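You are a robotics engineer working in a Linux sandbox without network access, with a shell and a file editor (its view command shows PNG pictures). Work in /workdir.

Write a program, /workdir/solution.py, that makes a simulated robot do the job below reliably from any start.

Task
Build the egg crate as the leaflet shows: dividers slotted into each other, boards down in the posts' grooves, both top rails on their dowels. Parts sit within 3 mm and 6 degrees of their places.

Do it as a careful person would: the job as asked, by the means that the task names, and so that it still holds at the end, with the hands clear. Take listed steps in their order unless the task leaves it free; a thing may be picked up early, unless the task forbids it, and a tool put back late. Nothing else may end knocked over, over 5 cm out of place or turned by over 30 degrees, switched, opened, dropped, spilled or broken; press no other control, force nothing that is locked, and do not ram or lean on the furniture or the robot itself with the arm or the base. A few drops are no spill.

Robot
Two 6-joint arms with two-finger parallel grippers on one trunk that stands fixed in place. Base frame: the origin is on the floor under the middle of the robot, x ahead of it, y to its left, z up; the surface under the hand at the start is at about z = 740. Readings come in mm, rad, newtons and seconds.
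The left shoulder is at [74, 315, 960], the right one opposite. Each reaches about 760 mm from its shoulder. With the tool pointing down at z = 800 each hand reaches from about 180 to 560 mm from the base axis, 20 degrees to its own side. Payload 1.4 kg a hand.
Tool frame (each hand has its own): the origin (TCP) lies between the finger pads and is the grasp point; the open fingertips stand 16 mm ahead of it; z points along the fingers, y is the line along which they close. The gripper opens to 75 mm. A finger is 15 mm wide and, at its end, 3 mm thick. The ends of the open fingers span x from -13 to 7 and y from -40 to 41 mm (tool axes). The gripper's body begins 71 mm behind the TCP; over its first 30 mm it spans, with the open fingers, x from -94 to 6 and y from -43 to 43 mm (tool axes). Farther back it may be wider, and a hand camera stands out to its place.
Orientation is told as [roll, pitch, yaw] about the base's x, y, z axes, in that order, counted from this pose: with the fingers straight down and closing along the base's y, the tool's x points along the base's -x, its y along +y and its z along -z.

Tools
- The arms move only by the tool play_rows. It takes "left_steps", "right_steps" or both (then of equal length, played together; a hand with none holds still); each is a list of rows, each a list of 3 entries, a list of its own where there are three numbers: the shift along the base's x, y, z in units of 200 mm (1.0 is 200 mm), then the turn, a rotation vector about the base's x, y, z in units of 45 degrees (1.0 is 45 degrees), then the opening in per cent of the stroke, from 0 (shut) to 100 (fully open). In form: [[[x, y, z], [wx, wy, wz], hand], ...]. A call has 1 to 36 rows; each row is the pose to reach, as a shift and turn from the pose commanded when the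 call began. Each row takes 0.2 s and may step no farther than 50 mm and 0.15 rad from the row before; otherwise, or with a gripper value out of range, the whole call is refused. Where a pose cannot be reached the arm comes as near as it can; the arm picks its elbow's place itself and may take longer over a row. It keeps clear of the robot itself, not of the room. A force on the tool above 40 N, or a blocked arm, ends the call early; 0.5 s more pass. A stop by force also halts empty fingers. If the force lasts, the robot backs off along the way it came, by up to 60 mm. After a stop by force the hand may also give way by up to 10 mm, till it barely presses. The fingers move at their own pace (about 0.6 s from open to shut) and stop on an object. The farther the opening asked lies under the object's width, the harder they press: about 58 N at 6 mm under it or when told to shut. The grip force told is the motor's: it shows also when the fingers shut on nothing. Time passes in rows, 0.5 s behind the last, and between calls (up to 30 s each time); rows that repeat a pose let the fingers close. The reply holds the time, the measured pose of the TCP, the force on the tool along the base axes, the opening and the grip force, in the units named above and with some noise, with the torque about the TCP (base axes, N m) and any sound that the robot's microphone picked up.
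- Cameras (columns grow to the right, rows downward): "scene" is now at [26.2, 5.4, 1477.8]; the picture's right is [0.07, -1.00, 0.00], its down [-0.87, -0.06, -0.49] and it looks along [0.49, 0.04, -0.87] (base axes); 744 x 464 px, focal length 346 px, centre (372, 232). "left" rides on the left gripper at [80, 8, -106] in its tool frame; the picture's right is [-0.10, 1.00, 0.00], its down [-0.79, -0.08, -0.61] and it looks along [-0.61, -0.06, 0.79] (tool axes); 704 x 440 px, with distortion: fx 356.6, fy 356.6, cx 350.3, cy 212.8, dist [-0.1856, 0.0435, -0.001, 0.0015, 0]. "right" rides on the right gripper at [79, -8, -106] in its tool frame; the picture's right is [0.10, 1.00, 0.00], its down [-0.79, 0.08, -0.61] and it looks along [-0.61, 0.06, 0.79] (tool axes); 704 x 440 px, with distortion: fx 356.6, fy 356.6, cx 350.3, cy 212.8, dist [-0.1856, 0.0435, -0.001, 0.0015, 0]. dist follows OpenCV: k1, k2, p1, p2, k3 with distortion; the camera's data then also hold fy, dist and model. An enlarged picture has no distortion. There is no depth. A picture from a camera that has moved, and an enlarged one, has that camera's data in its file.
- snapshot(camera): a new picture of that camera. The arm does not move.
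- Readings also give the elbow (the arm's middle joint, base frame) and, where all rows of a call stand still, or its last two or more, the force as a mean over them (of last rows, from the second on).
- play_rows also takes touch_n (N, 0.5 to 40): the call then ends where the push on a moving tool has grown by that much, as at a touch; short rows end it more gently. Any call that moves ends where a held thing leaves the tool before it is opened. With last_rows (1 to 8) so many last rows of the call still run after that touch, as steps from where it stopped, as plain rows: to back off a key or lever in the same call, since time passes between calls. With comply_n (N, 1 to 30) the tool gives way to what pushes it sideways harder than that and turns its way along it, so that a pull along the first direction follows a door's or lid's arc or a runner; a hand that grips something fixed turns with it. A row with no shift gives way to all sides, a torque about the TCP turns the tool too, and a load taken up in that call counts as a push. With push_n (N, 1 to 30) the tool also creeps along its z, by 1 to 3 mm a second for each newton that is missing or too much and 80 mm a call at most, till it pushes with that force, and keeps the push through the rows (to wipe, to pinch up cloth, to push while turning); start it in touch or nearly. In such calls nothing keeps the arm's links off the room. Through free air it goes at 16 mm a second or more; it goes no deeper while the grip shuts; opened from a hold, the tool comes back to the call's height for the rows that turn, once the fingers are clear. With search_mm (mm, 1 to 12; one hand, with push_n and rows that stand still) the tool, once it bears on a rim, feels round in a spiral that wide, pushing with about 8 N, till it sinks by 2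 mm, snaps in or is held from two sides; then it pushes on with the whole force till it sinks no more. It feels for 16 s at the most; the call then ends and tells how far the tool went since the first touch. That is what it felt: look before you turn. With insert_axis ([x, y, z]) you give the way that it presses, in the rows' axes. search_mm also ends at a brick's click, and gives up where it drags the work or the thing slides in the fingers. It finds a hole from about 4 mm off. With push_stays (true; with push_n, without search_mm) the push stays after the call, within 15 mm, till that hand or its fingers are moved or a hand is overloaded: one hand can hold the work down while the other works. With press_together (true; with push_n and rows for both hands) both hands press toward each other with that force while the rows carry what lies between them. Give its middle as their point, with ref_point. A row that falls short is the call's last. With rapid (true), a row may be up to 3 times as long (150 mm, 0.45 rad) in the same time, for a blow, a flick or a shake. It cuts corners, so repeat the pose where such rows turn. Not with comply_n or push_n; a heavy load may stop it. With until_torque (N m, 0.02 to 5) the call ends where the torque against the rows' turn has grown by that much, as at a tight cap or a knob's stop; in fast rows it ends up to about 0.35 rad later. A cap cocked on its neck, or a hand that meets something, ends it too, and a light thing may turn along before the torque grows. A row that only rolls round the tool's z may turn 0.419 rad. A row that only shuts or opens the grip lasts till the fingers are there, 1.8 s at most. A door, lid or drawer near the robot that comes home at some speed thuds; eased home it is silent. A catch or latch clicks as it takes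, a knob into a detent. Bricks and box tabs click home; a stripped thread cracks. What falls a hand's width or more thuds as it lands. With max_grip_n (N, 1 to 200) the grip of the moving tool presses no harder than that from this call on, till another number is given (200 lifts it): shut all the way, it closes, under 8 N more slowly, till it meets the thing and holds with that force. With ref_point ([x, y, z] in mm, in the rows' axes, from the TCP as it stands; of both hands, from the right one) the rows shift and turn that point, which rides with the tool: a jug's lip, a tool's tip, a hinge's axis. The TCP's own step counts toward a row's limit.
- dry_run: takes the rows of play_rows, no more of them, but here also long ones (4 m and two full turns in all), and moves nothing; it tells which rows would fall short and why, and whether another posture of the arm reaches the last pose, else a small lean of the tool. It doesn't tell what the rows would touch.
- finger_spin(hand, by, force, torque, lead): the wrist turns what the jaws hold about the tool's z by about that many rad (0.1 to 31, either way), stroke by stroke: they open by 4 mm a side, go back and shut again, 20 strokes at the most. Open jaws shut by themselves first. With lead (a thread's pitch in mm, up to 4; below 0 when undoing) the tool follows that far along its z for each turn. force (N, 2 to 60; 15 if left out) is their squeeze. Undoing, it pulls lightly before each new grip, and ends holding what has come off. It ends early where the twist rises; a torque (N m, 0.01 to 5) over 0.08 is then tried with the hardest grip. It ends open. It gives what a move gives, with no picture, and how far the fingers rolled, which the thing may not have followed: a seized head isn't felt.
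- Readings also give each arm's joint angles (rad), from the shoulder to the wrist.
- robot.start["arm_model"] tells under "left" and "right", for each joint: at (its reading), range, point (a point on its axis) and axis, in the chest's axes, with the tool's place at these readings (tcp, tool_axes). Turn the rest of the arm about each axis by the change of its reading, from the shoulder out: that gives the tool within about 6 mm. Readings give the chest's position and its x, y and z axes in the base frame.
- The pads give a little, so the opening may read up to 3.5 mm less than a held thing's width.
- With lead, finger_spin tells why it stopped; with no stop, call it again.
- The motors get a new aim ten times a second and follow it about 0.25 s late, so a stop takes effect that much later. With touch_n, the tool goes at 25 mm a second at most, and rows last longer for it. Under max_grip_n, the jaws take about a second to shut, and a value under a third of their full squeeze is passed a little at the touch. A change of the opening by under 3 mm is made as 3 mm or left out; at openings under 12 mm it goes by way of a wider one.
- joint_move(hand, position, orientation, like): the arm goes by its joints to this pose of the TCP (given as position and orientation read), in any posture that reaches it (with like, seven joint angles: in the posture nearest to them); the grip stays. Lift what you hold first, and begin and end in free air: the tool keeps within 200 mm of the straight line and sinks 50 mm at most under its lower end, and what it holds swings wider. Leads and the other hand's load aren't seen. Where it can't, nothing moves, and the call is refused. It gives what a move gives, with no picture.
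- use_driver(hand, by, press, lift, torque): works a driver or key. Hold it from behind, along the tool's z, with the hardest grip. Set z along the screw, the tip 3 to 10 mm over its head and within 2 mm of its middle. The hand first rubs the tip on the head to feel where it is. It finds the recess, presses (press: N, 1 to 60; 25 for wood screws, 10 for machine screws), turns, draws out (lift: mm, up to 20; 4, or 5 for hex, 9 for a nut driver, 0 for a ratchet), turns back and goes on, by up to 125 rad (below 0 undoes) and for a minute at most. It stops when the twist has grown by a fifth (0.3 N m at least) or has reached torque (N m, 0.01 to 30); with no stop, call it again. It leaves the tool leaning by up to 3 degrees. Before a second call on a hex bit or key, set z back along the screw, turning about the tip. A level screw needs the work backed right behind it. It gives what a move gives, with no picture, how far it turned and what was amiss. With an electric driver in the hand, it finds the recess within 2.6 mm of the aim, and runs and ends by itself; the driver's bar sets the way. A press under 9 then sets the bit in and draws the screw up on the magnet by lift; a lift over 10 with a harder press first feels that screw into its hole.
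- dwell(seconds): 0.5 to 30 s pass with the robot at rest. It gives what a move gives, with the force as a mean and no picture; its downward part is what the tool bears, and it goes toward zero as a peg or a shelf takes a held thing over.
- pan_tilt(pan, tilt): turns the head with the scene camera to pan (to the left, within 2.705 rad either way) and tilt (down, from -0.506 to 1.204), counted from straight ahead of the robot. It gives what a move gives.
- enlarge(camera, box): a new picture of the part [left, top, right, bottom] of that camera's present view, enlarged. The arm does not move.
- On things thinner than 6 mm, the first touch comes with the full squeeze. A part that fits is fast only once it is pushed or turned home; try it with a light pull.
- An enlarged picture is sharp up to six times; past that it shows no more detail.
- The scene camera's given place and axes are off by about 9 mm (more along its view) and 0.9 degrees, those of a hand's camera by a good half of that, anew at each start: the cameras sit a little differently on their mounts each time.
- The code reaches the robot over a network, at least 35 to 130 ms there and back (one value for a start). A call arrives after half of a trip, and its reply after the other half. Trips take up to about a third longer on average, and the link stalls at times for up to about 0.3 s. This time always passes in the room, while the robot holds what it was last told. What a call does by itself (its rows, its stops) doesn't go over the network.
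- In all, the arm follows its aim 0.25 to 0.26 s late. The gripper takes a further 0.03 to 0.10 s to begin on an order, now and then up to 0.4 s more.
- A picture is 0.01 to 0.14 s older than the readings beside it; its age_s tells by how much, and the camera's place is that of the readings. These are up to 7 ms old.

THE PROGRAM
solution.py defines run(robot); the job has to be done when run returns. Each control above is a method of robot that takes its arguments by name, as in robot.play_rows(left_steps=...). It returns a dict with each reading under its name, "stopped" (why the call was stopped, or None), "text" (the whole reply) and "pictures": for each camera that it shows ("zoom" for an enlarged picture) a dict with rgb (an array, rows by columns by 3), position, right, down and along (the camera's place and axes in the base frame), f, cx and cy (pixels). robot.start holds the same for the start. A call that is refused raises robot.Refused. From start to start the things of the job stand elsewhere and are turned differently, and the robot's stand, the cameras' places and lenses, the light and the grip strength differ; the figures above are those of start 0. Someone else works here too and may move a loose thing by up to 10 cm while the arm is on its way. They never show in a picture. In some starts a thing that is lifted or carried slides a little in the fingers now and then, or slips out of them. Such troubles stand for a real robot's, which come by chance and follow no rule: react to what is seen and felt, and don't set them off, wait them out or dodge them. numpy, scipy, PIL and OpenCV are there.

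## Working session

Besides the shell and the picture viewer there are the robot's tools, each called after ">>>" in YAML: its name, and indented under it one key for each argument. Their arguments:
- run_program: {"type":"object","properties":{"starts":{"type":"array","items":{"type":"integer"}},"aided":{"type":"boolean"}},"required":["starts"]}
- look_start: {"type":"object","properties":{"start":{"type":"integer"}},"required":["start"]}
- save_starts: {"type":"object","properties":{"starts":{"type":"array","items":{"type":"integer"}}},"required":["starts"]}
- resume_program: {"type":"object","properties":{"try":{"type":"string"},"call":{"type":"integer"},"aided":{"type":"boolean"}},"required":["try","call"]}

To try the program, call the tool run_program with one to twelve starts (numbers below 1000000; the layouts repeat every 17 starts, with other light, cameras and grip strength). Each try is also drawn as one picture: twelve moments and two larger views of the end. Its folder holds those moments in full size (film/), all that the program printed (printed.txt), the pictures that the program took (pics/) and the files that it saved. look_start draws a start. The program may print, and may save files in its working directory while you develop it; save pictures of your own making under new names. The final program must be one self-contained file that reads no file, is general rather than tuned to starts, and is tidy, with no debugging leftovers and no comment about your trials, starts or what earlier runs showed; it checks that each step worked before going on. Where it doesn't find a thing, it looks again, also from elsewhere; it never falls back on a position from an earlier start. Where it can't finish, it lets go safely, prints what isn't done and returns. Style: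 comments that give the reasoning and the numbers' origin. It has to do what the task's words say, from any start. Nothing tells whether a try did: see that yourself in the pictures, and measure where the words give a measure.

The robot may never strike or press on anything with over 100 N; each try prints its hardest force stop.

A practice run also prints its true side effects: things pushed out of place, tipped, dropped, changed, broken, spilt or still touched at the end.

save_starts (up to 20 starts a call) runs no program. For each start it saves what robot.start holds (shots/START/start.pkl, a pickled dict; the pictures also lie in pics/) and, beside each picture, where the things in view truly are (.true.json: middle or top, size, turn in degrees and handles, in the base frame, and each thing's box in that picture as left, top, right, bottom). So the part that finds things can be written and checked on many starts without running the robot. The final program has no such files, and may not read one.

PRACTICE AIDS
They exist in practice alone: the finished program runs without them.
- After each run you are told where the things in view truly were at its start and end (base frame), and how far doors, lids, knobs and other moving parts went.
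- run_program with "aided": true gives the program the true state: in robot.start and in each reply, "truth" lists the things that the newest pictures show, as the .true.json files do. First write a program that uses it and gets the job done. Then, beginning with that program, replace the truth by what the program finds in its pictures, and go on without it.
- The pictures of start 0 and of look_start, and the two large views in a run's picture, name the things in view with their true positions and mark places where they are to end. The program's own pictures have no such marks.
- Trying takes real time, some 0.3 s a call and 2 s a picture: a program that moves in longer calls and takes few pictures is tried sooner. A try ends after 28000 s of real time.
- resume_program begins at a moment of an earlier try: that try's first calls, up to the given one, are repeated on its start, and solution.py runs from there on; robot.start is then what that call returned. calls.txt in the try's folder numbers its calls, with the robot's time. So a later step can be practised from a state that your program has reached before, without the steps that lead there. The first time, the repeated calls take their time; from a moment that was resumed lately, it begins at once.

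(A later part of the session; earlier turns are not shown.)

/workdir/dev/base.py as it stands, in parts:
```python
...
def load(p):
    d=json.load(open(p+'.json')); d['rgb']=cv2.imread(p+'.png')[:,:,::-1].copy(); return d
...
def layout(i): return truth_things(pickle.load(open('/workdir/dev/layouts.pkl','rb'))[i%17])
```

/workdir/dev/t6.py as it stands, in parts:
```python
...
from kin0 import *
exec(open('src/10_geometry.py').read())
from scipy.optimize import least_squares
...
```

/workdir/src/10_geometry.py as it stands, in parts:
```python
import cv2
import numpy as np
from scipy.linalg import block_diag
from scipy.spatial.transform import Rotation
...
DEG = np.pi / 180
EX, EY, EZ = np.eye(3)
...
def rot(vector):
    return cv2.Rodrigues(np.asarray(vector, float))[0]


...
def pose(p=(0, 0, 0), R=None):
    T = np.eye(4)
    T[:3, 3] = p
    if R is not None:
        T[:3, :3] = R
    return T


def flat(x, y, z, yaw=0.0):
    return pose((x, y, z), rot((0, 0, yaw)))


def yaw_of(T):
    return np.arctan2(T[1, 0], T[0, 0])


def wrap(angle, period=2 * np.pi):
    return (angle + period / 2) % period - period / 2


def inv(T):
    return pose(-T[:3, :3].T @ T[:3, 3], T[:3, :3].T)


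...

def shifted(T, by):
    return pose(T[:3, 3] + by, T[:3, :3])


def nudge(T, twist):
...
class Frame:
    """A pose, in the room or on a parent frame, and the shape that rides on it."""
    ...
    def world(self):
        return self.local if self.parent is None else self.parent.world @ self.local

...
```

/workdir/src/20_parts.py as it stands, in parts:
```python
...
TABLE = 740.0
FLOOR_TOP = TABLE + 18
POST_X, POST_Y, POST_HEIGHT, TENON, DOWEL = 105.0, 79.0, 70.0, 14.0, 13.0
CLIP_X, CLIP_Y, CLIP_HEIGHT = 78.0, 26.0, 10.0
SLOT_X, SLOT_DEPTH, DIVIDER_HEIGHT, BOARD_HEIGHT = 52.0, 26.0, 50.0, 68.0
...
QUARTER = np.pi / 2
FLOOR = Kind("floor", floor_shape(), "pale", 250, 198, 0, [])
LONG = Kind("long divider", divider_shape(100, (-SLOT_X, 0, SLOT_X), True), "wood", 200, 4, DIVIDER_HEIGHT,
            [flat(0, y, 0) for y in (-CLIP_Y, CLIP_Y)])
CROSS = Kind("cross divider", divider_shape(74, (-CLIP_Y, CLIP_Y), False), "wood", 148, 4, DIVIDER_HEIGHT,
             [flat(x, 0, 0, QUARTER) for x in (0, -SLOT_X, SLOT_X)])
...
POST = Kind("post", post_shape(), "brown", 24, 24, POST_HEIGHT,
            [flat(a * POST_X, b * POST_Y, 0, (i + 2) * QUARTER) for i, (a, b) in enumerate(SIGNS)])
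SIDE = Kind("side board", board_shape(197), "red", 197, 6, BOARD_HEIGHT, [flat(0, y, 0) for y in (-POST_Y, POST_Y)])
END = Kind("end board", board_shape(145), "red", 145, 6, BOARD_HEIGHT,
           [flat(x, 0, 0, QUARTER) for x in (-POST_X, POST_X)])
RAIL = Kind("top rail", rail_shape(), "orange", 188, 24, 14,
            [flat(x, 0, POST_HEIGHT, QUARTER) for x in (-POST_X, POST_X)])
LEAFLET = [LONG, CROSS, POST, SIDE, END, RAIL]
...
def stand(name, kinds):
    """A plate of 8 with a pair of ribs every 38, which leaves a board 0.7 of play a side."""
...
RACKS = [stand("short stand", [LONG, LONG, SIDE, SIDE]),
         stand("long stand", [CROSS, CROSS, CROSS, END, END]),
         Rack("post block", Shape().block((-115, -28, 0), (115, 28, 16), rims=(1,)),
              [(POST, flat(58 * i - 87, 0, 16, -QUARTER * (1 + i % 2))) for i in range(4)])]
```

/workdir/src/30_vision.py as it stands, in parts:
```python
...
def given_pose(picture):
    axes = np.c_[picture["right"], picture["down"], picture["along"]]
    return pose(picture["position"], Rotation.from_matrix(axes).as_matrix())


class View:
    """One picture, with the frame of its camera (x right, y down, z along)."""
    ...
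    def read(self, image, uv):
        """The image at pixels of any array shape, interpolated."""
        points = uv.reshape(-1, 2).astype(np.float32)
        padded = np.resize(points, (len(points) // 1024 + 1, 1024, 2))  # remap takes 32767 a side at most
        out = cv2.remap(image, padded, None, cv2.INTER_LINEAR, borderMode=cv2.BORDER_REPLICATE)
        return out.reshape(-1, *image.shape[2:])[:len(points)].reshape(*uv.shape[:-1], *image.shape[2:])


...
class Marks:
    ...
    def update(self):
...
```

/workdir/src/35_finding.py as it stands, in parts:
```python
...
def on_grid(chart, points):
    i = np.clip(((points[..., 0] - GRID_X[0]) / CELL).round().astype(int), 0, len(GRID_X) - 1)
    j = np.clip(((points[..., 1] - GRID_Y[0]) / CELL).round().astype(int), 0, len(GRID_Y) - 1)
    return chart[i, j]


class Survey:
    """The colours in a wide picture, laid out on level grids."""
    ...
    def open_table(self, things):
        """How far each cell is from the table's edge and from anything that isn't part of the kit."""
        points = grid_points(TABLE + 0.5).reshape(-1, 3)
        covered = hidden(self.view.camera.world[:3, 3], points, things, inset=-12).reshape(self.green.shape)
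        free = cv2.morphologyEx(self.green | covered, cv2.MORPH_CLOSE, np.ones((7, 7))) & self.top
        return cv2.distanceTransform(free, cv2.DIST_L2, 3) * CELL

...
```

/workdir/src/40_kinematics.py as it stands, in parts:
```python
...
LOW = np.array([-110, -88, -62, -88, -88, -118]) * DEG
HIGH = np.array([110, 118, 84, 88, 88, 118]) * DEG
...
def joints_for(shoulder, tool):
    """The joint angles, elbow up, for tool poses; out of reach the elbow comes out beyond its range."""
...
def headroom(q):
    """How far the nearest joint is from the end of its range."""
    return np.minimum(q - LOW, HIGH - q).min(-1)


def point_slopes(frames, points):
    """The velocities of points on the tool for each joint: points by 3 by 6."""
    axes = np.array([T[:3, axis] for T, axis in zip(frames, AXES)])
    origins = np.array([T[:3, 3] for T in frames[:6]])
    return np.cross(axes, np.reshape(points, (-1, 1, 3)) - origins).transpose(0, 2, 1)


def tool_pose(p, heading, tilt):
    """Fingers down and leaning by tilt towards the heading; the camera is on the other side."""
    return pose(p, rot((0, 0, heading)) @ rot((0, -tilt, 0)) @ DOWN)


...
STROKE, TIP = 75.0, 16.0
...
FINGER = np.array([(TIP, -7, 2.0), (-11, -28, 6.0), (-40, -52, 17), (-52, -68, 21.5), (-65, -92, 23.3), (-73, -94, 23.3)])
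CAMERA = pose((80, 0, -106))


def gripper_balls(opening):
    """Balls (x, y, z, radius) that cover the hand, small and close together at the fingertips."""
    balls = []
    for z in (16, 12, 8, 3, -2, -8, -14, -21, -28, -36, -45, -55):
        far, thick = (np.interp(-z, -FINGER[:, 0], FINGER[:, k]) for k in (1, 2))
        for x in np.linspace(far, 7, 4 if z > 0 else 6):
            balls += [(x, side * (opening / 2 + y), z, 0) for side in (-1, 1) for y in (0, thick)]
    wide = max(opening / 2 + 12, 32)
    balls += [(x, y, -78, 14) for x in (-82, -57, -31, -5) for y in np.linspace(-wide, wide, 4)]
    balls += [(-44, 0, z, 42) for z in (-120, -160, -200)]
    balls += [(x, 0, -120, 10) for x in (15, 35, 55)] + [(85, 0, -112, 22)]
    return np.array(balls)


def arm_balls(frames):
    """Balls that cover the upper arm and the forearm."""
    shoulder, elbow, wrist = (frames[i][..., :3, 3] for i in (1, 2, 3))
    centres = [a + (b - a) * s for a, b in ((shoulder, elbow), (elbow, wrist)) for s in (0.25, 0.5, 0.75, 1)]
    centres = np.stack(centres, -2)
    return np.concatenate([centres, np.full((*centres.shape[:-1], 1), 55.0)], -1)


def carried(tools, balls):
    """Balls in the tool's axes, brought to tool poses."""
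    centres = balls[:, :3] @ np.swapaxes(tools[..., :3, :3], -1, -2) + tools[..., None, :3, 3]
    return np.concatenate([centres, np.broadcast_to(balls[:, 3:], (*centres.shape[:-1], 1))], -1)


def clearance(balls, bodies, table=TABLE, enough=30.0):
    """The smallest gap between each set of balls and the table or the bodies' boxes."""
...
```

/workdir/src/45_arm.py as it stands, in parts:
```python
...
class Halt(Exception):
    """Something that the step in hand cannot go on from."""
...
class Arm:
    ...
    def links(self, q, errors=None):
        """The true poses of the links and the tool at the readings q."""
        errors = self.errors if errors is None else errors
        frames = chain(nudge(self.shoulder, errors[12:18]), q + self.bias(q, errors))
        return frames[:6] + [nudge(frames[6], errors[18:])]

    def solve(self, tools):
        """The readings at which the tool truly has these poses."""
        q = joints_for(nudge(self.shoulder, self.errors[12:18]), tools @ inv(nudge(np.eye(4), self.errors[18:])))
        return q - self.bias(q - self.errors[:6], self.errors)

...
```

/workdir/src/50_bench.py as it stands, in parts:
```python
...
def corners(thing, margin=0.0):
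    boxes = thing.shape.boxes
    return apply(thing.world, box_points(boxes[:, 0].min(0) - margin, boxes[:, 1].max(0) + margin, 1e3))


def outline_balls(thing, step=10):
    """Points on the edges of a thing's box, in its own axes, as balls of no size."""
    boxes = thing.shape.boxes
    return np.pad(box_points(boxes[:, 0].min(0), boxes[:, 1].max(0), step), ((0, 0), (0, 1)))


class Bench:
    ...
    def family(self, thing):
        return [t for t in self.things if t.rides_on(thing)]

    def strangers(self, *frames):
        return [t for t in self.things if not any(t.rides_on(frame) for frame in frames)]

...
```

View /workdir/dev/a.png

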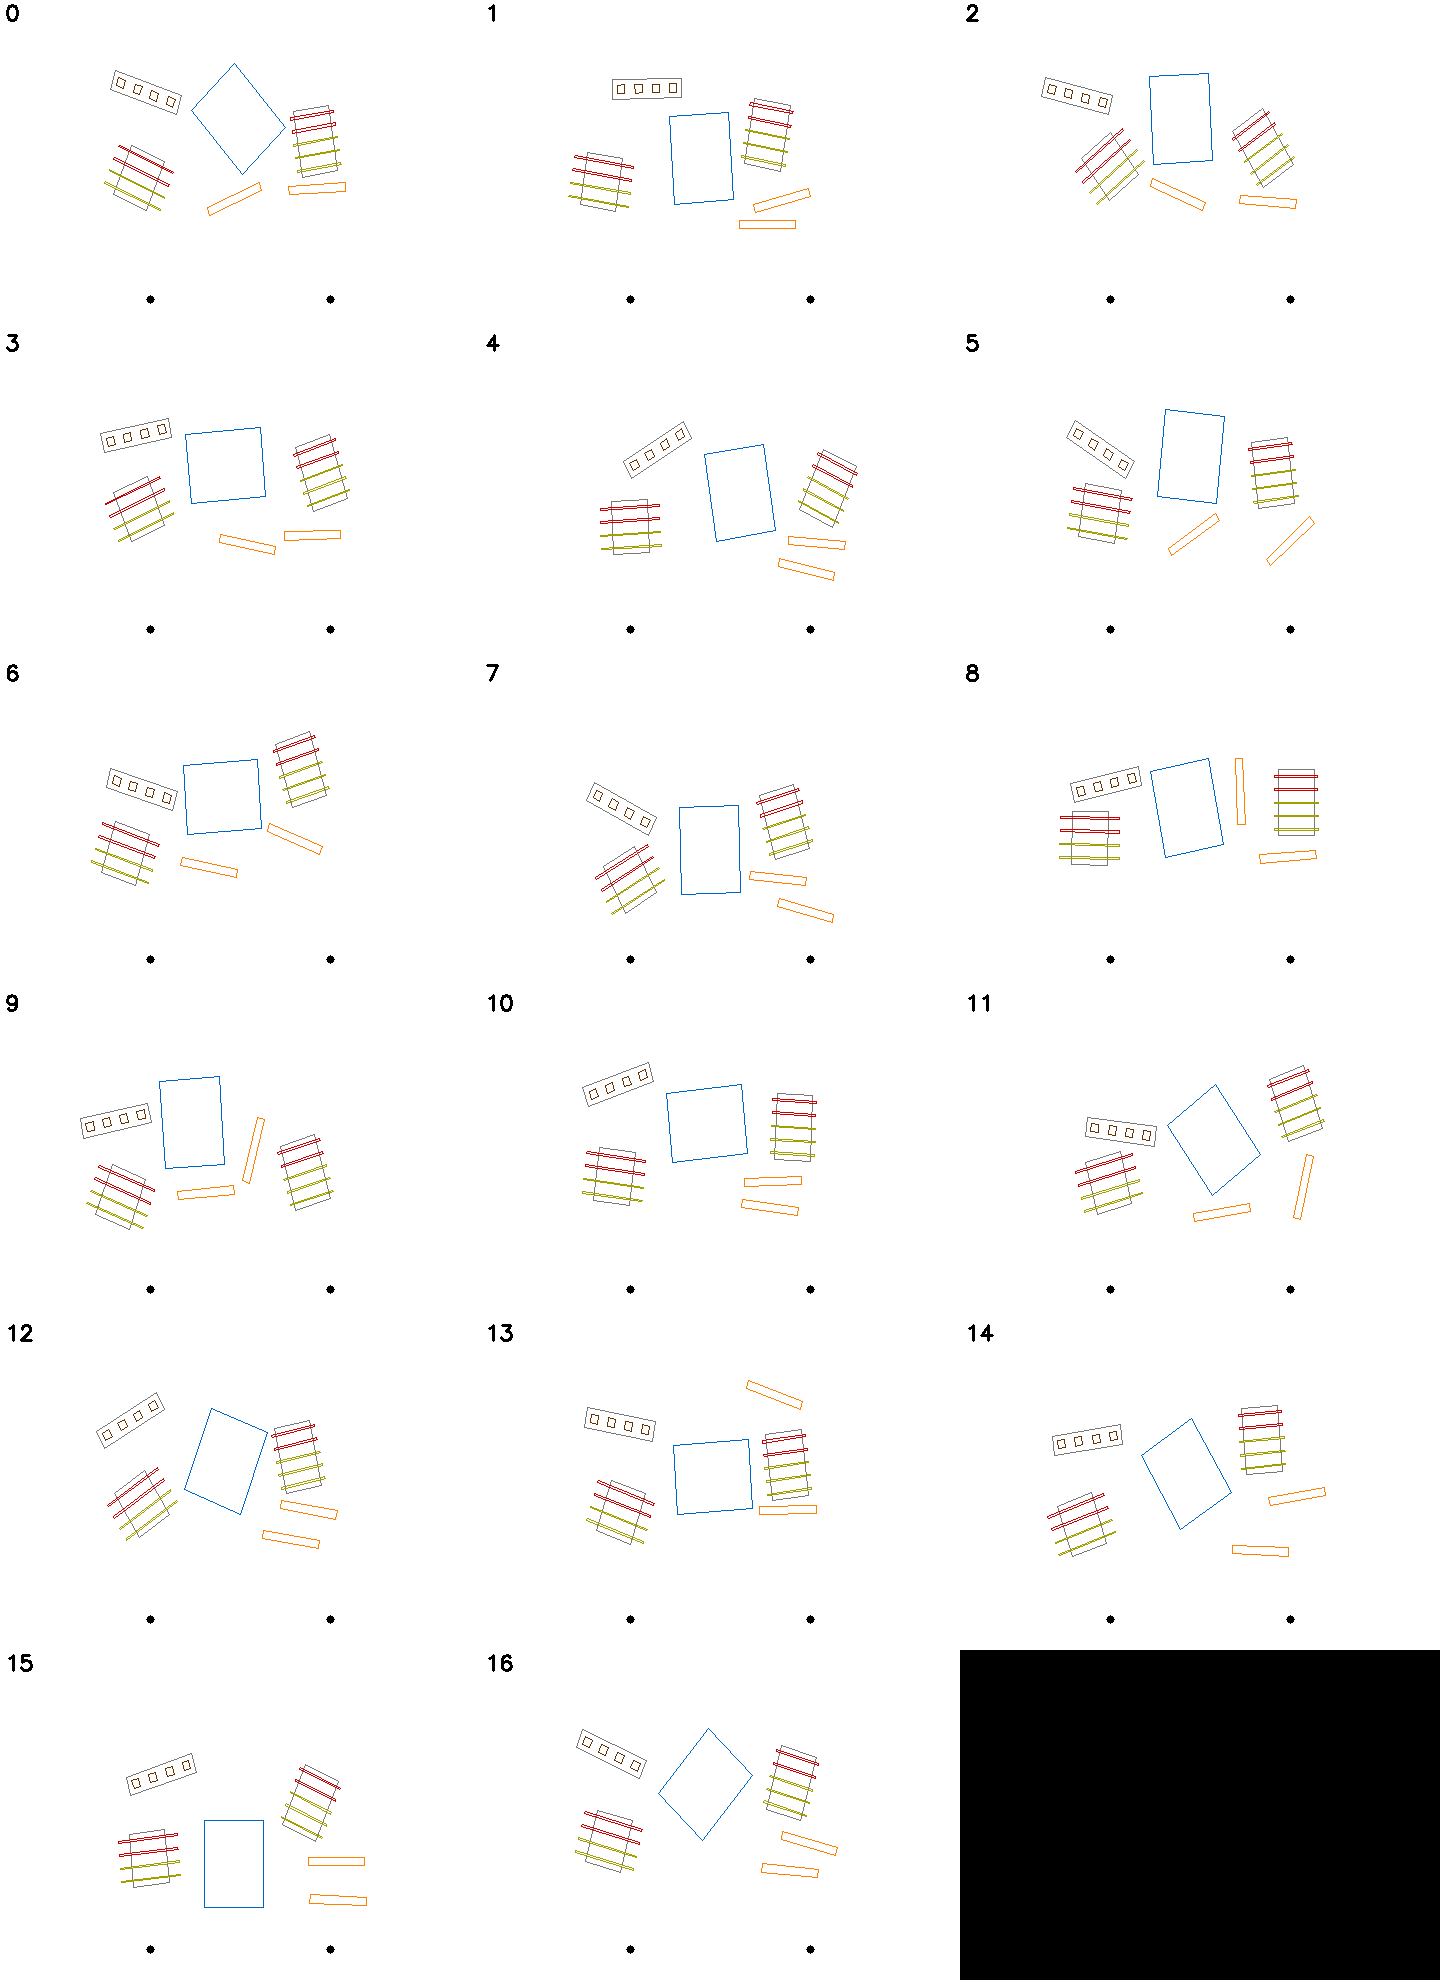

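```bash
cd /workdir && time python3 dev/t11.py; python3 dev/t13.py | head -40
```

```text
0  | long -20..60 -20..60 | cros -20..60 -20..60 -20..60 | post 25..60 30..60 35..45 40..60 | side -20..60 -20..60 | end  -20..60 NO(-17) | top  -20..50 -20..50
1  | long -20..60 -20..60 | cros -20..60 -20..60 -20..60 | post 30..60 30..60 35..60 35..60 | side -20..60 -20..60 | end  -20..60 -20..60 | top  -20..50 -20..50
2  | long -20..60 -20..60 | cros -20..60 -20..60 -20..60 | post 25..40 30..60 35..60 45..60 | side -20..60 -20..60 | end  -20..60 -20..60 | top  -20..50 -15..50
3  | long -20..60 -20..60 | cros -20..60 -20..60 -20..60 | post 20..40 20..40 25..40 25..60 | side -20..60 -20..60 | end  -20..60 -20..60 | top  -20..50 -20..50
4  | long -20..60 -20..60 | cros -20..60 -20..60 -20..60 | post -20..60 10..60 20..60 35..60 | side -20..60 -20..60 | end  -20..60 -20..60 | top  -20..50 -20..50
5  | long -20..60 -20..60 | cros -20..60 -20..60 -20..60 | post -20..60 -20..60 20..40 30..60 | side -20..60 -20..60 | end  -20..55 NO(-16) | top  -20..50 -20..50
6  | long -20..60 -20..60 | cros -20..60 -20..60 NO(-21) | post -20..60 -20..60 -20..40 -20..40 | side -20..60 -20..60 | end  NO(-41) NO(-59) | top  -15..50 -20..50
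7  | long -20..60 -20..60 | cros -20..60 -20..60 -20..60 | post -20..60 -20..60 -20..60 0..60 | side -20..60 -20..60 | end  -20..60 -20..60 | top  -20..50 -20..50
8  | long -20..60 -20..60 | cros -20..60 -20..60 -20..60 | post -20..50 -20..60 -20..40 -20..60 | side -20..60 -20..60 | end  -20..60 NO(-9) | top  -20..50 -5..50
9  | long -20..60 -20..60 | cros -20..55 -20..60 -20..60 | post -20..40 -20..40 -20..60 -20..60 | side -20..60 -20..60 | end  -20..60 -20..60 | top  -10..50 -20..50
10  | long -20..60 -20..60 | cros -20..60 -20..60 -20..60 | post 25..60 30..60 30..60 35..60 | side -20..60 -20..60 | end  -20..60 NO(-16) | top  -20..50 -20..50
11  | long -20..60 -20..60 | cros -20..60 -20..60 -20..60 | post -20..50 -20..50 -20..40 -20..40 | side -20..60 -20..60 | end  60..60 NO(-27) | top  -20..50 -20..50
12  | long -20..60 -20..60 | cros -20..60 -20..60 -20..60 | post 20..45 25..60 30..45 35..60 | side -20..60 -20..60 | end  -20..40 NO(-27) | top  -20..50 -20..50
13  | long -20..60 -20..60 | cros -20..60 -20..60 -20..60 | post 20..60 20..60 25..60 30..60 | side -20..60 -20..60 | end  -20..60 NO(-3) | top  -20..50 NO(-30)
14  | long -20..55 -20..55 | cros -20..60 -20..60 -20..55 | post 15..60 15..50 15..40 -20..60 | side -20..60 -20..60 | end  NO(-28) NO(-46) | top  -20..50 -20..50
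15  | long -20..60 -20..60 | cros -20..60 -20..60 -20..60 | post -20..60 -20..60 -20..60 -20..60 | side -20..60 -20..60 | end  -20..60 -20..60 | top  -20..50 -20..50
16  | long -20..60 -20..60 | cros -20..60 -20..60 -20..60 | post -20..60 -20..60 30..60 40..60 | side -20..60 -20..60 | end  -20..60 -20..60 | top  -20..50 -20..50
plate [[ 150.44  416.02  865.  ]
 [ 148.03 -494.66  865.  ]] [32.0, -0.0, 1483.6]
long divider 0 736 748 [(0, -26, 16), (0, -26, 22), (0, -13, 16), (0, -13, 22), (0, 0, 16), (0, 0, 22), (0, 13, 16), (0, 13, 22), (0, 26, 16), (0, 26, 22), (30, -26, 16), (30, -26, 22), (30, -13, 16), (30, -13, 22), (30, 0, 16), (30, 0, 22), (30, 13, 16), (30, 13, 22), (30, 26, 16), (30, 26, 22)]
long divider 1 736 748 [(0, -26, 16), (0, -26, 22), (0, -13, 16), (0, -13, 22), (0, 0, 16), (0, 0, 22), (0, 13, 16), (0, 13, 22), (0, 26, 16), (0, 26, 22), (30, -26, 16), (30, -26, 22), (30, -13, 16), (30, -13, 22), (30, 0, 16), (30, 0, 22), (30, 13, 16), (30, 13, 22), (30, 26, 16), (30, 26, 22)]
cross divider 0 186 612 [(0, -13, 16), (0, -13, 22), (0, 0, 16), (30, 0, 16), (30, 0, 22)]
cross divider 1 186 612 [(0, -13, 16), (0, -13, 22), (0, 0, 16), (30, 0, 16), (30, 0, 22)]
cross divider 2 186 612 [(0, -13, 16), (0, -13, 22), (0, 0, 16), (30, 0, 16), (30, 0, 22)]
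post 0 60 68 [(0, -20), (0, 0), (0, 20), (0, 30), (0, 40), (0, 50), (90, -20), (90, 0), (90, 20), (90, 30), (90, 40), (90, 50), (180, -20), (180, 0), (180, 20), (180, 30), (180, 40), (270, -20), (270, 0), (270, 20), (270, 30)]
post 1 60 68 [(0, -20), (0, 0), (0, 20), (0, 30), (0, 40), (0, 50), (90, -20), (90, 0), (90, 20), (90, 30), (90, 40), (90, 50), (180, -20), (180, 0), (180, 20), (180, 30), (270, -20), (270, 0), (270, 20), (270, 30), (270, 40)]
post 2 60 68 [(0, -20), (0, 0), (0, 20), (0, 30), (0, 40), (0, 50), (90, -20), (90, 0), (90, 20), (90, 30), (90, 40), (90, 50), (180, -20), (180, 0), (180, 20), (180, 30), (180, 40), (270, -20), (270, 0), (270, 20), (270, 30)]
post 3 60 68 [(0, -20), (0, 0), (0, 20), (0, 30), (0, 40), (0, 50), (90, -20), (90, 0), (90, 20), (90, 30), (90, 40), (90, 50), (180, -20), (180, 0), (180, 20), (180, 30), (270, -20), (270, 0), (270, 20), (270, 30), (270, 40)]
side board 0 436 748 [(0, -26, 16), (0, -26, 22), (0, -13, 16), (0, 13, 16), (0, 13, 22), (0, 26, 16), (0, 26, 22), (30, -26, 16), (30, -26, 22), (30, -13, 16), (30, -13, 22), (30, 13, 16), (30, 13, 22), (30, 26, 16), (30, 26, 22)]
side board 1 436 748 [(0, -26, 16), (0, -26, 22), (0, -13, 16), (0, 13, 16), (0, 13, 22), (0, 26, 16), (0, 26, 22), (30, -26, 16), (30, -26, 22), (30, -13, 16), (30, -13, 22), (30, 13, 16), (30, 13, 22), (30, 26, 16), (30, 26, 22)]
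end board 0 342 612 [(0, -13, 16), (0, -13, 22), (0, 0, 16), (0, 0, 22), (0, 13, 16), (30, -13, 16), (30, -13, 22), (30, 0, 16), (30, 0, 22), (30, 13, 16), (30, 13, 22)]
end board 1 342 612 [(0, -13, 16), (0, -13, 22), (0, 0, 16), (0, 0, 22), (0, 13, 16), (30, -13, 16), (30, -13, 22), (30, 0, 16), (30, 0, 22), (30, 13, 16), (30, 13, 22)]
top rail 0 358 374 [(0, -26, 10), (0, -13, 10), (0, 0, 10), (0, 13, 10), (0, 26, 10), (30, -26, 10), (30, -13, 10), (30, 0, 10), (30, 13, 10), (30, 26, 10)]
top rail 1 358 374 [(0, -26, 10), (0, -13, 10), (0, 0, 10), (0, 13, 10), (0, 26, 10), (30, -26, 10), (30, -13, 10), (30, 0, 10), (30, 13, 10), (30, 26, 10)]
yaw -90
500  ...set ..p.e. ..p... ..p... ..ps.. ..ps.. ..ps..
460  ....et ...... ..p... ..p... ..p... ..p... ..p...
420  ....e. ...... ...... ...... ..p... ..p... ..p...
380  ....e. ...... ...... ...... ...... ...... ..p...
340  ....e. ...... ...... ...... ...... ...... ......
yaw -75
500  ...... ..p... ..p... ..p... ..p... ..p... ..p...
460  ...... ...... ...... ...... ..p... ..p... ..p...
420  ...... ...... ...... ...... ...... ..p... ..p...
380  ...... ...... ...... ...... ...... ...... ..p...
340  ...... ...... ...... ...... ...... ...... ......
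yaw -60
500  ...... ...... ...... ..p... ..p... ..p... ..p...
460  ...... ...... ...... ...... ...... ..p... ..p...
420  ...... ...... ...... ...... ...... ...... ..p...
380  ...... ...... ...... ...... ...... ...... ......
340  ...... ...... ...... ...... ...... ...... ......
yaw -45
500  ...... ...... ...... ...... ..p... ..p... ..p...
460  ...... ...... ...... ...... ...... ...... ..p...
420  ...... ...... ...... ...... ...... ...... ..p...
380  ...... ...... ...... ...... ...... ...... ......
real	0m42.175s
user	1m16.974s
sys	0m2.752s
```

```bash
cd /workdir && python3 - <<'E'
import re
p='src/10_geometry.py'; s=open(p).read()
s=s.replace("import cv2\nimport numpy as np\n","from functools import cache\nfrom itertools import permutations\n\nimport cv2\nimport numpy as np\n")
s=s.replace('''def shifted(T, by):
    return pose(T[:3, 3] + by, T[:3, :3])
''','''def shifted(T, by):
    """Poses of any array shape, shifted in their parent's axes."""
    return T + pose(by, np.zeros((3, 3))) * [[1], [1], [1], [0]]
''')
open(p,'w').write(s)
p='src/40_kinematics.py'; s=open(p).read()
s=s.replace("CAMERA = pose((80, 0, -106))\n","")
s=s.replace('''def point_slopes(''','''def drawn_in(q):
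    """Joint angles with an overstretched elbow bent into its range; the tool keeps its direction."""
    excess = np.maximum(LOW[2] - q[..., 2:3], 0)
    return np.clip(q + excess * [0, -0.5, 1, -0.5, 0, 0], LOW, HIGH)


def point_slopes(''')
s=s.replace('''def gripper_balls(opening):''','''@cache
def gripper_balls(opening):''')
open(p,'w').write(s)
E
cat > src/60_plan.py <<'E'
# ----------------------------------------------------------------------------
# Planning: grasps, the order of the parts, where the work should lie, and the arms' ways
# ----------------------------------------------------------------------------
NEVER = 1000.0  # the cost of what cannot be done
MARGIN = 7.0  # between each open finger and the part


def grasp_pose(point, depth, heading, tilt):
    """The tool with its lowest corner depth under a point, and the pads' ends about that point."""
    back = (TIP - 6) * np.sin(tilt) * np.array([np.cos(heading), np.sin(heading), 0])
    return tool_pose(point - back + EZ * (TIP * np.cos(tilt) + 7 * abs(np.sin(tilt)) - depth), heading, tilt)


class Grasps:
    """Tool poses in a thing's axes: hold is square to its faces, take may lean off them to reach farther."""

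    def __init__(self, spots, depth, leans=(0,)):
        rows = []
        for point, axis, width, cost in spots:
            for heading in (axis, axis + np.pi):
                for tilt in (-15, -8, 0, 8, 15, 22, 29, 35, 40, 45, 50):
                    hold = grasp_pose(np.array(point, float), depth, heading, tilt * DEG)
                    for lean in leans:
                        # The lean tips the thing over a lower edge, which leaves the low finger no deeper.
                        pivot = flat(*point[:2], 0, axis)
                        take = pivot @ pose(EZ * abs(np.sin(lean * DEG)) * (width / 2 + MARGIN),
                                            rot(EX * lean * DEG)) @ inv(pivot) @ hold
                        rows.append((hold, take, width, cost + (tilt / 40) ** 2 + abs(lean) ** 0.5))
        self.hold, self.take, self.width, self.cost = (np.array(column) for column in zip(*rows))
        self.depth = depth


def part_grasps(kind, offsets, depth, leans=(0,)):
    """Off the middle, the weight turns a part in the pads, and one end of it is less well guided."""
    return Grasps([((x, 0, kind.height), axis, kind.thickness, (x / 50) ** 2)
                   for x in offsets for axis in ((0, QUARTER) if kind is POST else (0,))], depth, leans)


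# The offsets keep the fingers off the slots and the dividers that cross. The ribs let a board lean by 5 degrees.
GRASPS = {LONG: part_grasps(LONG, (-26, 26), 22),
          CROSS: part_grasps(CROSS, (-7, 0, 7), 18, (0, -3, 3)),
          POST: part_grasps(POST, (0,), 26),
          SIDE: part_grasps(SIDE, (-26, 0, 26), 19),
          END: part_grasps(END, (-13, 0, 13), 20, (0, -3, 3)),
          RAIL: part_grasps(RAIL, (-55, -28, 0, 28, 55), 10.5, (0, -7, 7, -14, 14)),
          # The floor is dragged by a pair of clips, a stand by an empty pair of ribs.
          FLOOR: Grasps([((a * CLIP_X, b * CLIP_Y, CLIP_HEIGHT), axis, width, cost)
                         for a, b in SIGNS for axis, width, cost in ((0, 14, 0), (QUARTER, 24, 0.5))], 7.5)}
GRASPS.update({rack: Grasps([((x, T[1, 3], 22), 0, kind.thickness + 17.4, (x / 30) ** 2 + abs(T[1, 3]) / 80)
                             for kind, T in rack.stock for x in (-30, 0, 30)], 11) for rack in RACKS[:2]})
# How far above its place a part first meets what guides it.
ENTRY = {LONG: CLIP_HEIGHT, CROSS: DIVIDER_HEIGHT, POST: TENON, SIDE: POST_HEIGHT, END: POST_HEIGHT, RAIL: DOWEL}


def turns(kind):
    """The ways round that a part may go into a place."""
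    return [np.eye(4)] if kind is POST else [np.eye(4), flat(0, 0, 0, np.pi)]


def reach_cost(arm, tools, rise):
    """Grows as a joint nears its limit, at the tool poses or that much above them."""
    room = np.minimum(*(headroom(joints_for(arm.shoulder, shifted(tools, EZ * z)) - arm.errors[:6]) for z in (0, rise)))
    return np.where(room > 2 * DEG, 2 * np.maximum(1 - room / (25 * DEG), 0) ** 2, NEVER)


def gap_cost(gap):
    return np.where(gap > 2, 3 * np.maximum(1 - gap / 12, 0) ** 2, NEVER)


def hand_gaps(tools, widths, bodies, which=None):
    """The open gripper's clearance from bodies at each tool pose (at those in which only)."""
    gaps = np.full(len(tools), 30.0)
    for width in set(widths):
        some = (widths == width) & (True if which is None else which)
        if some.any():
            gaps[some] = clearance(carried(tools[some], gripper_balls(width + 2 * MARGIN)), bodies, table=TABLE - 20)
    return gaps


def slide_path(start, goal, timing=1.0):
    """Poses from start to goal on the table; the turn comes early for a timing under 1 and late for one over it."""
    turn = wrap(yaw_of(goal) - yaw_of(start))
    return np.array([flat(*(start[:3, 3] + s * (goal - start)[:3, 3]), yaw_of(start) + turn * s ** timing)
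                     for s in np.linspace(0, 1, 13)])


def footprint(thing, family):
    """The outlines of a thing and of all that rides on it, in its own axes."""
    return np.vstack([carried(inv(thing.world) @ part.world, outline_balls(part, 20)) for part in family])


class Move:
    """Which arm takes which part, by which of its kind's grasps, to which place on the floor."""

    def __init__(self, arm, part, grasp, place):
        self.arm, self.part, self.grasp, self.place = arm, part, grasp, place


class Planner(Bench):
    def loose(self, kind):
        return [t for t in self.things if t.kind is kind and t.place is None]

    def vacant(self, kind):
        taken = [t.place[:3, 3] for t in self.things if t.kind is kind and t.place is not None]
        return [place for place in kind.places if not any(np.allclose(place[:3, 3], p) for p in taken)]

    # -- parts
    def next_move(self, kind):
        """The first move of the cheapest order for all parts of a kind; None if none of them is in reach."""
        grasps, parts, places = GRASPS[kind], self.loose(kind), self.vacant(kind)
        ghosts = [Frame(place, kind.shape, self.floor) for place in places]
        others = [t for t in self.things if t not in parts] + [self.trunk]

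        def costs(tools, rise, peers):
            reach = np.array([reach_cost(arm, tools, rise) for arm in self.arms])
            gaps = [hand_gaps(tools, grasps.width, bodies, reach.min(0) < NEVER) for bodies in [others] + peers]
            return reach + gap_cost(gaps[0]), gap_cost(np.array(gaps[1:]))

        picks = [costs(part.world @ grasps.take, 20, [[p] * (p is not part) for p in parts]) for part in parts]
        puts = [[costs(ghost.world @ turn @ grasps.hold, ENTRY[kind] + 10, [[g] * (g is not ghost) for g in ghosts])
                 for turn in turns(kind)] for ghost in ghosts]

        @cache
        def cheapest(waiting, empty):
            options = [(NEVER * len(empty), None)]
            filled = [j for j in range(len(places)) if j not in empty]
            # The middle cross divider goes first: it ties the long ones together with the least leverage.
            for j in empty[:1] if kind is CROSS else empty:
                for i in waiting:
                    pick = grasps.cost + picks[i][0] + picks[i][1][list(waiting)].max(0)
                    rest = cheapest(tuple(k for k in waiting if k != i), tuple(k for k in empty if k != j))[0]
                    for turn, (put, blocked) in zip(turns(kind), puts[j]):
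                        total = pick + put + blocked[filled].max(0, initial=0)
                        a, g = np.unravel_index(total.argmin(), total.shape)
                        if total[a, g] < NEVER:
                            options.append((total[a, g] + rest, Move(self.arms[a], parts[i], g, places[j] @ turn)))
            return min(options, key=lambda option: option[0])

        return cheapest(tuple(range(len(parts))), tuple(range(len(places))))[1]

    def build_cost(self, floors):
        """What the rest of the job would cost in reach with the floor at each of these poses."""
        total, built = 0, [Frame(np.eye(4), FLOOR.shape)]
        for kind in LEAFLET:
            grasps, parts, places = GRASPS[kind], self.loose(kind), self.vacant(kind)
            square = np.flatnonzero(np.abs(grasps.take - grasps.hold).max((1, 2)) < 1e-6)
            hold, width = grasps.hold[square], grasps.width[square]
            table = np.full((len(parts), len(places), len(floors)), NEVER)
            for arm in self.arms:
                picks = np.array([reach_cost(arm, part.world @ hold, 20) for part in parts]).reshape(-1, len(hold))
                # A part that is out of reach will be brought to the nearer arm.
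                for pick, part in zip(picks, parts):
                    if pick.min() >= NEVER and part.world[1, 3] * arm.side > 0:
                        pick[:] = 0
                for j, place in enumerate(places if (picks < NEVER).any() else []):
                    for turn in turns(kind):
                        cost = picks + grasps.cost[square] + gap_cost(hand_gaps(shifted(place @ turn @ hold, EZ * FLOOR_TOP), width, [
                            Frame(shifted(b.world, EZ * FLOOR_TOP), b.shape) for b in built]))
                        some = np.flatnonzero(cost.min(0) < NEVER)
                        put = reach_cost(arm, floors[:, None] @ (place @ turn @ hold[some]), ENTRY[kind] + 10)
                        table[:, j] = np.minimum(table[:, j], (cost[:, None, some] + put).min(2, initial=NEVER))
            total = total + np.min([sum((table[i, j] for j, i in enumerate(order)), np.zeros(len(floors)))
                                    for order in permutations(range(len(parts)), len(places))], 0)
            built += [Frame(place, kind.shape) for place in kind.places]
        return total

    # -- sliding the floor or a stand
    def room_for(self, thing, poses):
        """The gap that a thing at each pose leaves to the table's edge and to all that cannot be lifted away."""
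        balls = carried(poses, footprint(thing, self.family(thing)))
        fixed = [t for t in self.strangers(thing) if t.parent is not None or t.kind not in LEAFLET]
        base = balls[:, balls[0, :, 2] < TABLE + 2, :3]
        return np.minimum(clearance(balls, fixed, table=0, enough=50), on_grid(self.open_table, base).min(1) + 5)

    def handle(self, thing, path):
        """The arm and the grasp that can follow the longest start of a path, and how many poses that is."""
        grasps, options = GRASPS[thing.kind], []
        tools = path[:, None] @ grasps.hold
        riders = [t for t in self.family(thing) if t is not thing]
        own = grasps.cost + gap_cost(hand_gaps(tools[0], grasps.width, riders))
        around = [t for t in self.strangers(thing) if t.parent is not None or t.kind not in LEAFLET] + [self.trunk]
        for arm in self.arms:
            cost = np.maximum.accumulate(reach_cost(arm, tools, 12) + own)
            for k in range(0, len(path), 2):
                cost[k:] += gap_cost(hand_gaps(tools[k], grasps.width, around, cost[k] < NEVER) - 5) / 3
            count = (cost < NEVER / 3).sum(0)
            best = (cost[count - 1, np.arange(len(count))] - 1.5 * count + NEVER * (count == 0)).argmin()
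            options.append((count[best], -cost[count[best] - 1, best], arm, best))
        count, _, arm, grasp = max(options, key=lambda option: option[:2])
        return arm, grasp, count

    def best_slide(self, thing, goals, worth):
        """The free path to the goal that is best by worth(goals), by its room and by the length of the way."""
        start = thing.world
        goals = np.concatenate([[start], goals])
        room = self.room_for(thing, goals)
        least = min(12, room[0] - 3)
        goals, room = goals[room > least], room[room > least]
        way = (np.linalg.norm((goals - start)[:, :2, 3], axis=1) / 150
               + np.abs(wrap(np.arctan2(goals[:, 1, 0], goals[:, 0, 0]) - yaw_of(start))) / (60 * DEG))
        cost = worth(goals) + 3 * np.maximum(1 - room / 45, 0) ** 2 + way + 2 * (way > 1e-6)
        for k in np.argsort(cost)[:300]:
            if cost[k] >= NEVER:
                break
            if k == 0:
                return goals[:1]
            for timing in (1, 2.5, 0.4):
                path = slide_path(start, goals[k], timing)
                if self.room_for(thing, path).min() > least and self.handle(thing, path)[2] > 4:
                    return path
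        raise Halt(f"there is no room to bring the {thing.name} within reach")

    def floor_slide(self):
        """Both arms have to reach all round the crate, which they do only between them and near the robot."""
        yaw = yaw_of(self.floor.world)
        goals = np.array([flat(x, y, FLOOR_TOP, yaw + wrap(a * DEG - yaw, np.pi)) for x in range(300, 521, 20)
                          for y in range(-80, 141, 20) for a in range(-105, 16, 15)])
        return self.best_slide(self.floor, goals, self.build_cost)

    def stand_slide(self, stand):
        grasps = [(inv(stand.world) @ t.world @ GRASPS[t.kind].hold, GRASPS[t.kind].cost)
                  for t in self.family(stand) if t is not stand]
        arm = self.left if stand.world[1, 3] > 0 else self.right
        goals = np.array([shifted(stand.world @ flat(0, 0, 0, a * DEG), (x, y, 0)) for x in range(-200, 1, 20)
                          for y in range(-120, 121, 20) for a in (-30, -15, 0, 15, 30)])
        return self.best_slide(stand, goals, lambda poses: sum(
            (reach_cost(arm, poses[:, None] @ tools, 30) + 4 * cost).min(1) for tools, cost in grasps))

    def in_the_way(self, thing, path):
        swept = carried(path, footprint(thing, self.family(thing)))
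        return [t for t in self.strangers(thing) if t.parent is None and t.kind in LEAFLET
                and clearance(swept, [t], table=0).min() < 18]

    def lay_aside(self, part, swept):
        """A move for a rail to a spot clear of the swept poses of a frame; its place is in the room."""
        grasps, around = GRASPS[part.kind], self.strangers(part) + [self.trunk]
        spots = np.array([flat(x, y, TABLE, a * DEG) for x in range(200, 541, 20) for y in range(-600, 601, 30)
                          for a in range(0, 360, 15)])
        balls = carried(spots, outline_balls(part, 30))
        edge = on_grid(self.open_table, balls[..., :3]).min(1)
        spots, balls = spots[edge > 20], balls[edge > 20]
        room = clearance(balls, around + swept, table=0, enough=70)
        # Out to the side it is in no one's way later; too far out the arm no longer reaches it.
        worth = 3 * (1 - room / 70) ** 2 + 1.5 * (1 - np.minimum(edge[edge > 20] / 60, 1)) + np.where(room > 25, 0, NEVER)
        worth += np.linalg.norm((spots - part.world)[:, :2, 3], axis=1) / 400 - np.abs(spots[:, 1, 3]) / 300
        options = []
        for arm in self.arms:
            tools = part.world @ grasps.take
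            pick = grasps.cost + reach_cost(arm, tools, 20)
            pick += gap_cost(hand_gaps(tools, grasps.width, around, pick < NEVER))
            for g in np.argsort(pick)[:6]:
                total = pick[g] + worth + reach_cost(arm, spots @ grasps.hold[g], 40)
                for k in np.argsort(total)[:5]:
                    tool = (spots[k] @ grasps.hold[g])[None]
                    gap = hand_gaps(tool, grasps.width[[g]], around)[0]
                    options.append((total[k] + gap_cost(gap - 8), Move(arm, part, g, spots[k])))
        cost, move = min(options, key=lambda option: option[0])
        if cost > NEVER / 2:
            raise Halt(f"there is no room to lay the {part.name} aside")
        return move

    # -- the arms' ways
    def body_balls(self, arm, q):
        frames = arm.links(q)
        hand = [gripper_balls(round(arm.width))]
        if arm.held:
            hand.append(carried(arm.held.local, outline_balls(arm.held)))
        return np.concatenate([carried(frames[6], np.vstack(hand)), arm_balls(frames)], -2)

    def gaps(self, arm, path):
        """The clearance of an arm, with what it holds, from everything else at each set of joint angles."""
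        balls = self.body_balls(arm, path)
        other = self.other(arm)
        mine, its = balls[:, balls[0, :, 3] > 0], self.body_balls(other, other.q)
        its = its[its[:, 3] > 0]
        apart = np.linalg.norm(mine[:, :, None, :3] - its[:, :3], axis=3) - mine[:, :, None, 3] - its[:, 3]
        return np.minimum(clearance(balls, self.strangers(arm.hand) + [self.trunk]), apart.min((1, 2)))

    def route(self, arm, goal):
        """Three legs of joint angles: straight up, over everything at the lowest level that will do, straight down."""
        ends = [(q, arm.links(q)[-1]) for q in (arm.q, goal)]
        options = []
        for level in range(780, 1061, 20):
            ladders = [np.vstack([q] + [drawn_in(arm.solve(shifted(T, EZ * z)))
                                        for z in np.arange(level - T[2, 3], 5, -20)[::-1]]) for q, T in ends]
            start, end = ladders[0][-1], ladders[1][-1]
            over = np.linspace(start, end, int(np.abs(end - start).max() / (3 * DEG)) + 3)
            short = 25 - self.gaps(arm, over).min()
            for ladder in ladders:
                gaps = self.gaps(arm, ladder)
                short = max(short, 3 * (min(gaps[0], 8) - 2 - gaps.min()))
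            options.append((short, [ladders[0][1:], over[1:], ladders[1][-2::-1] if len(ladders[1]) > 1 else []]))
            if short <= 0:
                break
        short, legs = min(options, key=lambda option: option[0])
        if short > 15:
            raise Halt(f"the {arm.name} arm has no free way")
        return [leg for leg in legs if len(leg)]

    def lookout(self, arm):
        """Joint angles at which the idle hand's camera sees the crate from the side, out of the other's way."""
        options = []
        for azimuth in (90, 100, 110, 120):
            for distance in (400, 440):
                away = -arm.side * azimuth * DEG
                place = self.floor.world[:3, 3] + distance * np.array([np.cos(away), -np.sin(away), 0]) + EZ * 200
                tool = tool_pose(place, np.pi - away, 5 * DEG)
                q = arm.solve(tool)
                gap = clearance(self.body_balls(arm, q), self.strangers(arm.hand) + [self.trunk])
                options.append((reach_cost(arm, tool, 0) + gap_cost(gap - 15) - azimuth / 100 + distance / 400, q))
        return min(options, key=lambda option: option[0])[1]
E
cat > dev/t17.py <<'E'
exec(open('/workdir/dev/base.py').read())
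class R: pass
def bench(i):
    r=R(); r.start=pickle.load(open(f'/workdir/shots/{i}/start.pkl','rb')); b=Planner(r)
    b.things=layout(i); b.floor=[t for t in b.things if t.kind is FLOOR][0]
    for a in b.arms: a.errors[:]=0
    p=r.start['pictures']['scene']; v=View(p,Frame(given_pose(p))); b.open_table=Survey(v).open_table(b.things)
    for a in b.arms: go(b,a,a.solve(tool_pose((230,520*a.side,950),50*DEG*a.side,0)),False)
    return b
def go(b,a,q,plan=True):
    if plan:
        try: b.route(a,q)
        except Halt as e: print('   !!',e,q/DEG)
    a.q=q; a.hand.local=a.links(q)[-1]
def fmt(T): return '(%d,%d,%d)'%(T[0,3],T[1,3],yaw_of(T)/DEG)
def slide(b,t,path):
    if len(path)==1: print('  stays'); return
    for r in b.in_the_way(t,path):
        m=b.lay_aside(r,[Frame(T,t.shape) for T in path[::2]]); print('  aside',m.arm.name,fmt(r.world),fmt(m.place)); r.local=m.place
    s=''
    while len(path)>1:
        a,g,n=b.handle(t,path); s+=f' {a.name}:{n} w{GRASPS[t.kind].width[g]} c{GRASPS[t.kind].cost[g]:.1f}'
        if n<2: s+=' STUCK'; break
        s=fmt(t.world)+s if len(path)==13 else s
        t.local=path[n-1]; path=path[n-1:]
    print('  slide',t.name,s,fmt(t.world))
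def sketch(b,im,col=None):
    def px(p): return np.c_[240-p[:,1]*.3,320-p[:,0]*.3].round().astype(np.int32)
    for t in b.things: cv2.polylines(im,[cv2.convexHull(px(corners(t)))],True,col,1)
if __name__=='__main__':
  for i in map(int,sys.argv[1:]):
    b=bench(i); t0=time.time(); print(i)
    try:
        slide(b,b.floor,b.floor_slide()); print('  t %.1f'%(time.time()-t0),end='')
        for kind in LEAFLET:
            s=''
            while b.vacant(kind):
                m=b.next_move(kind)
                if m is None:
                    st=b.loose(kind)[0].parent
                    if st is None or st.kind not in GRASPS: raise Halt('no move '+kind.name)
                    p=b.stand_slide(st); slide(b,st,p)
                    if len(p)==1: raise Halt('stuck '+kind.name)
                    continue
                G=GRASPS[kind]; a=m.arm; o=b.other(a); go(b,o,b.lookout(o)); a.width=G.width[m.grasp]+14
                T=m.part.world@G.take[m.grasp]; go(b,a,drawn_in(a.solve(T@pose((0,0,-G.depth-15)))))
                go(b,a,a.solve(shifted(T,(0,0,20))),False); m.part.parent=a.hand; m.part.local=inv(G.hold[m.grasp]); a.held=m.part; a.width-=14
                T=b.floor.world@m.place@G.hold[m.grasp]; go(b,a,drawn_in(a.solve(shifted(T,(0,0,ENTRY[kind]+15)))))
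                m.part.parent=b.floor; m.part.local=m.part.place=m.place; a.held=None
                s+=' %s%.1f'%(a.name[0],G.cost[m.grasp])
            print(' |',kind.name[:4]+s,end='')
    except Halt as e: print('  HALT',e)
    print(' t %.1f'%(time.time()-t0))
E
export OMP_NUM_THREADS=1 OPENBLAS_NUM_THREADS=1; python3 dev/t17.py 0 15
```

```text
0
  aside left (347,20,-68) (440,540,-30)
  slide floor (575,7,-137) right:13 w14 c0.1 (480,20,135)
  t 3.0 | long l0.3 l0.3 | cros r0.3 r0.3 r0.3 | post l0.5 l0.8 l1.3 l0.5 | side l0.6 l0.4 | end  r0.5 r2.0 | top  r0.5 l0.0 t 10.4
15
  stays
  t 1.3 | long l0.3 l0.3 | cros r0.1 r0.1 r0.1 | post l0.1 l0.0 l0.0 l0.3 | side l0.3 l0.3 | end  r0.0 r0.1 | top  r0.0 r0.1 t 10.0
```

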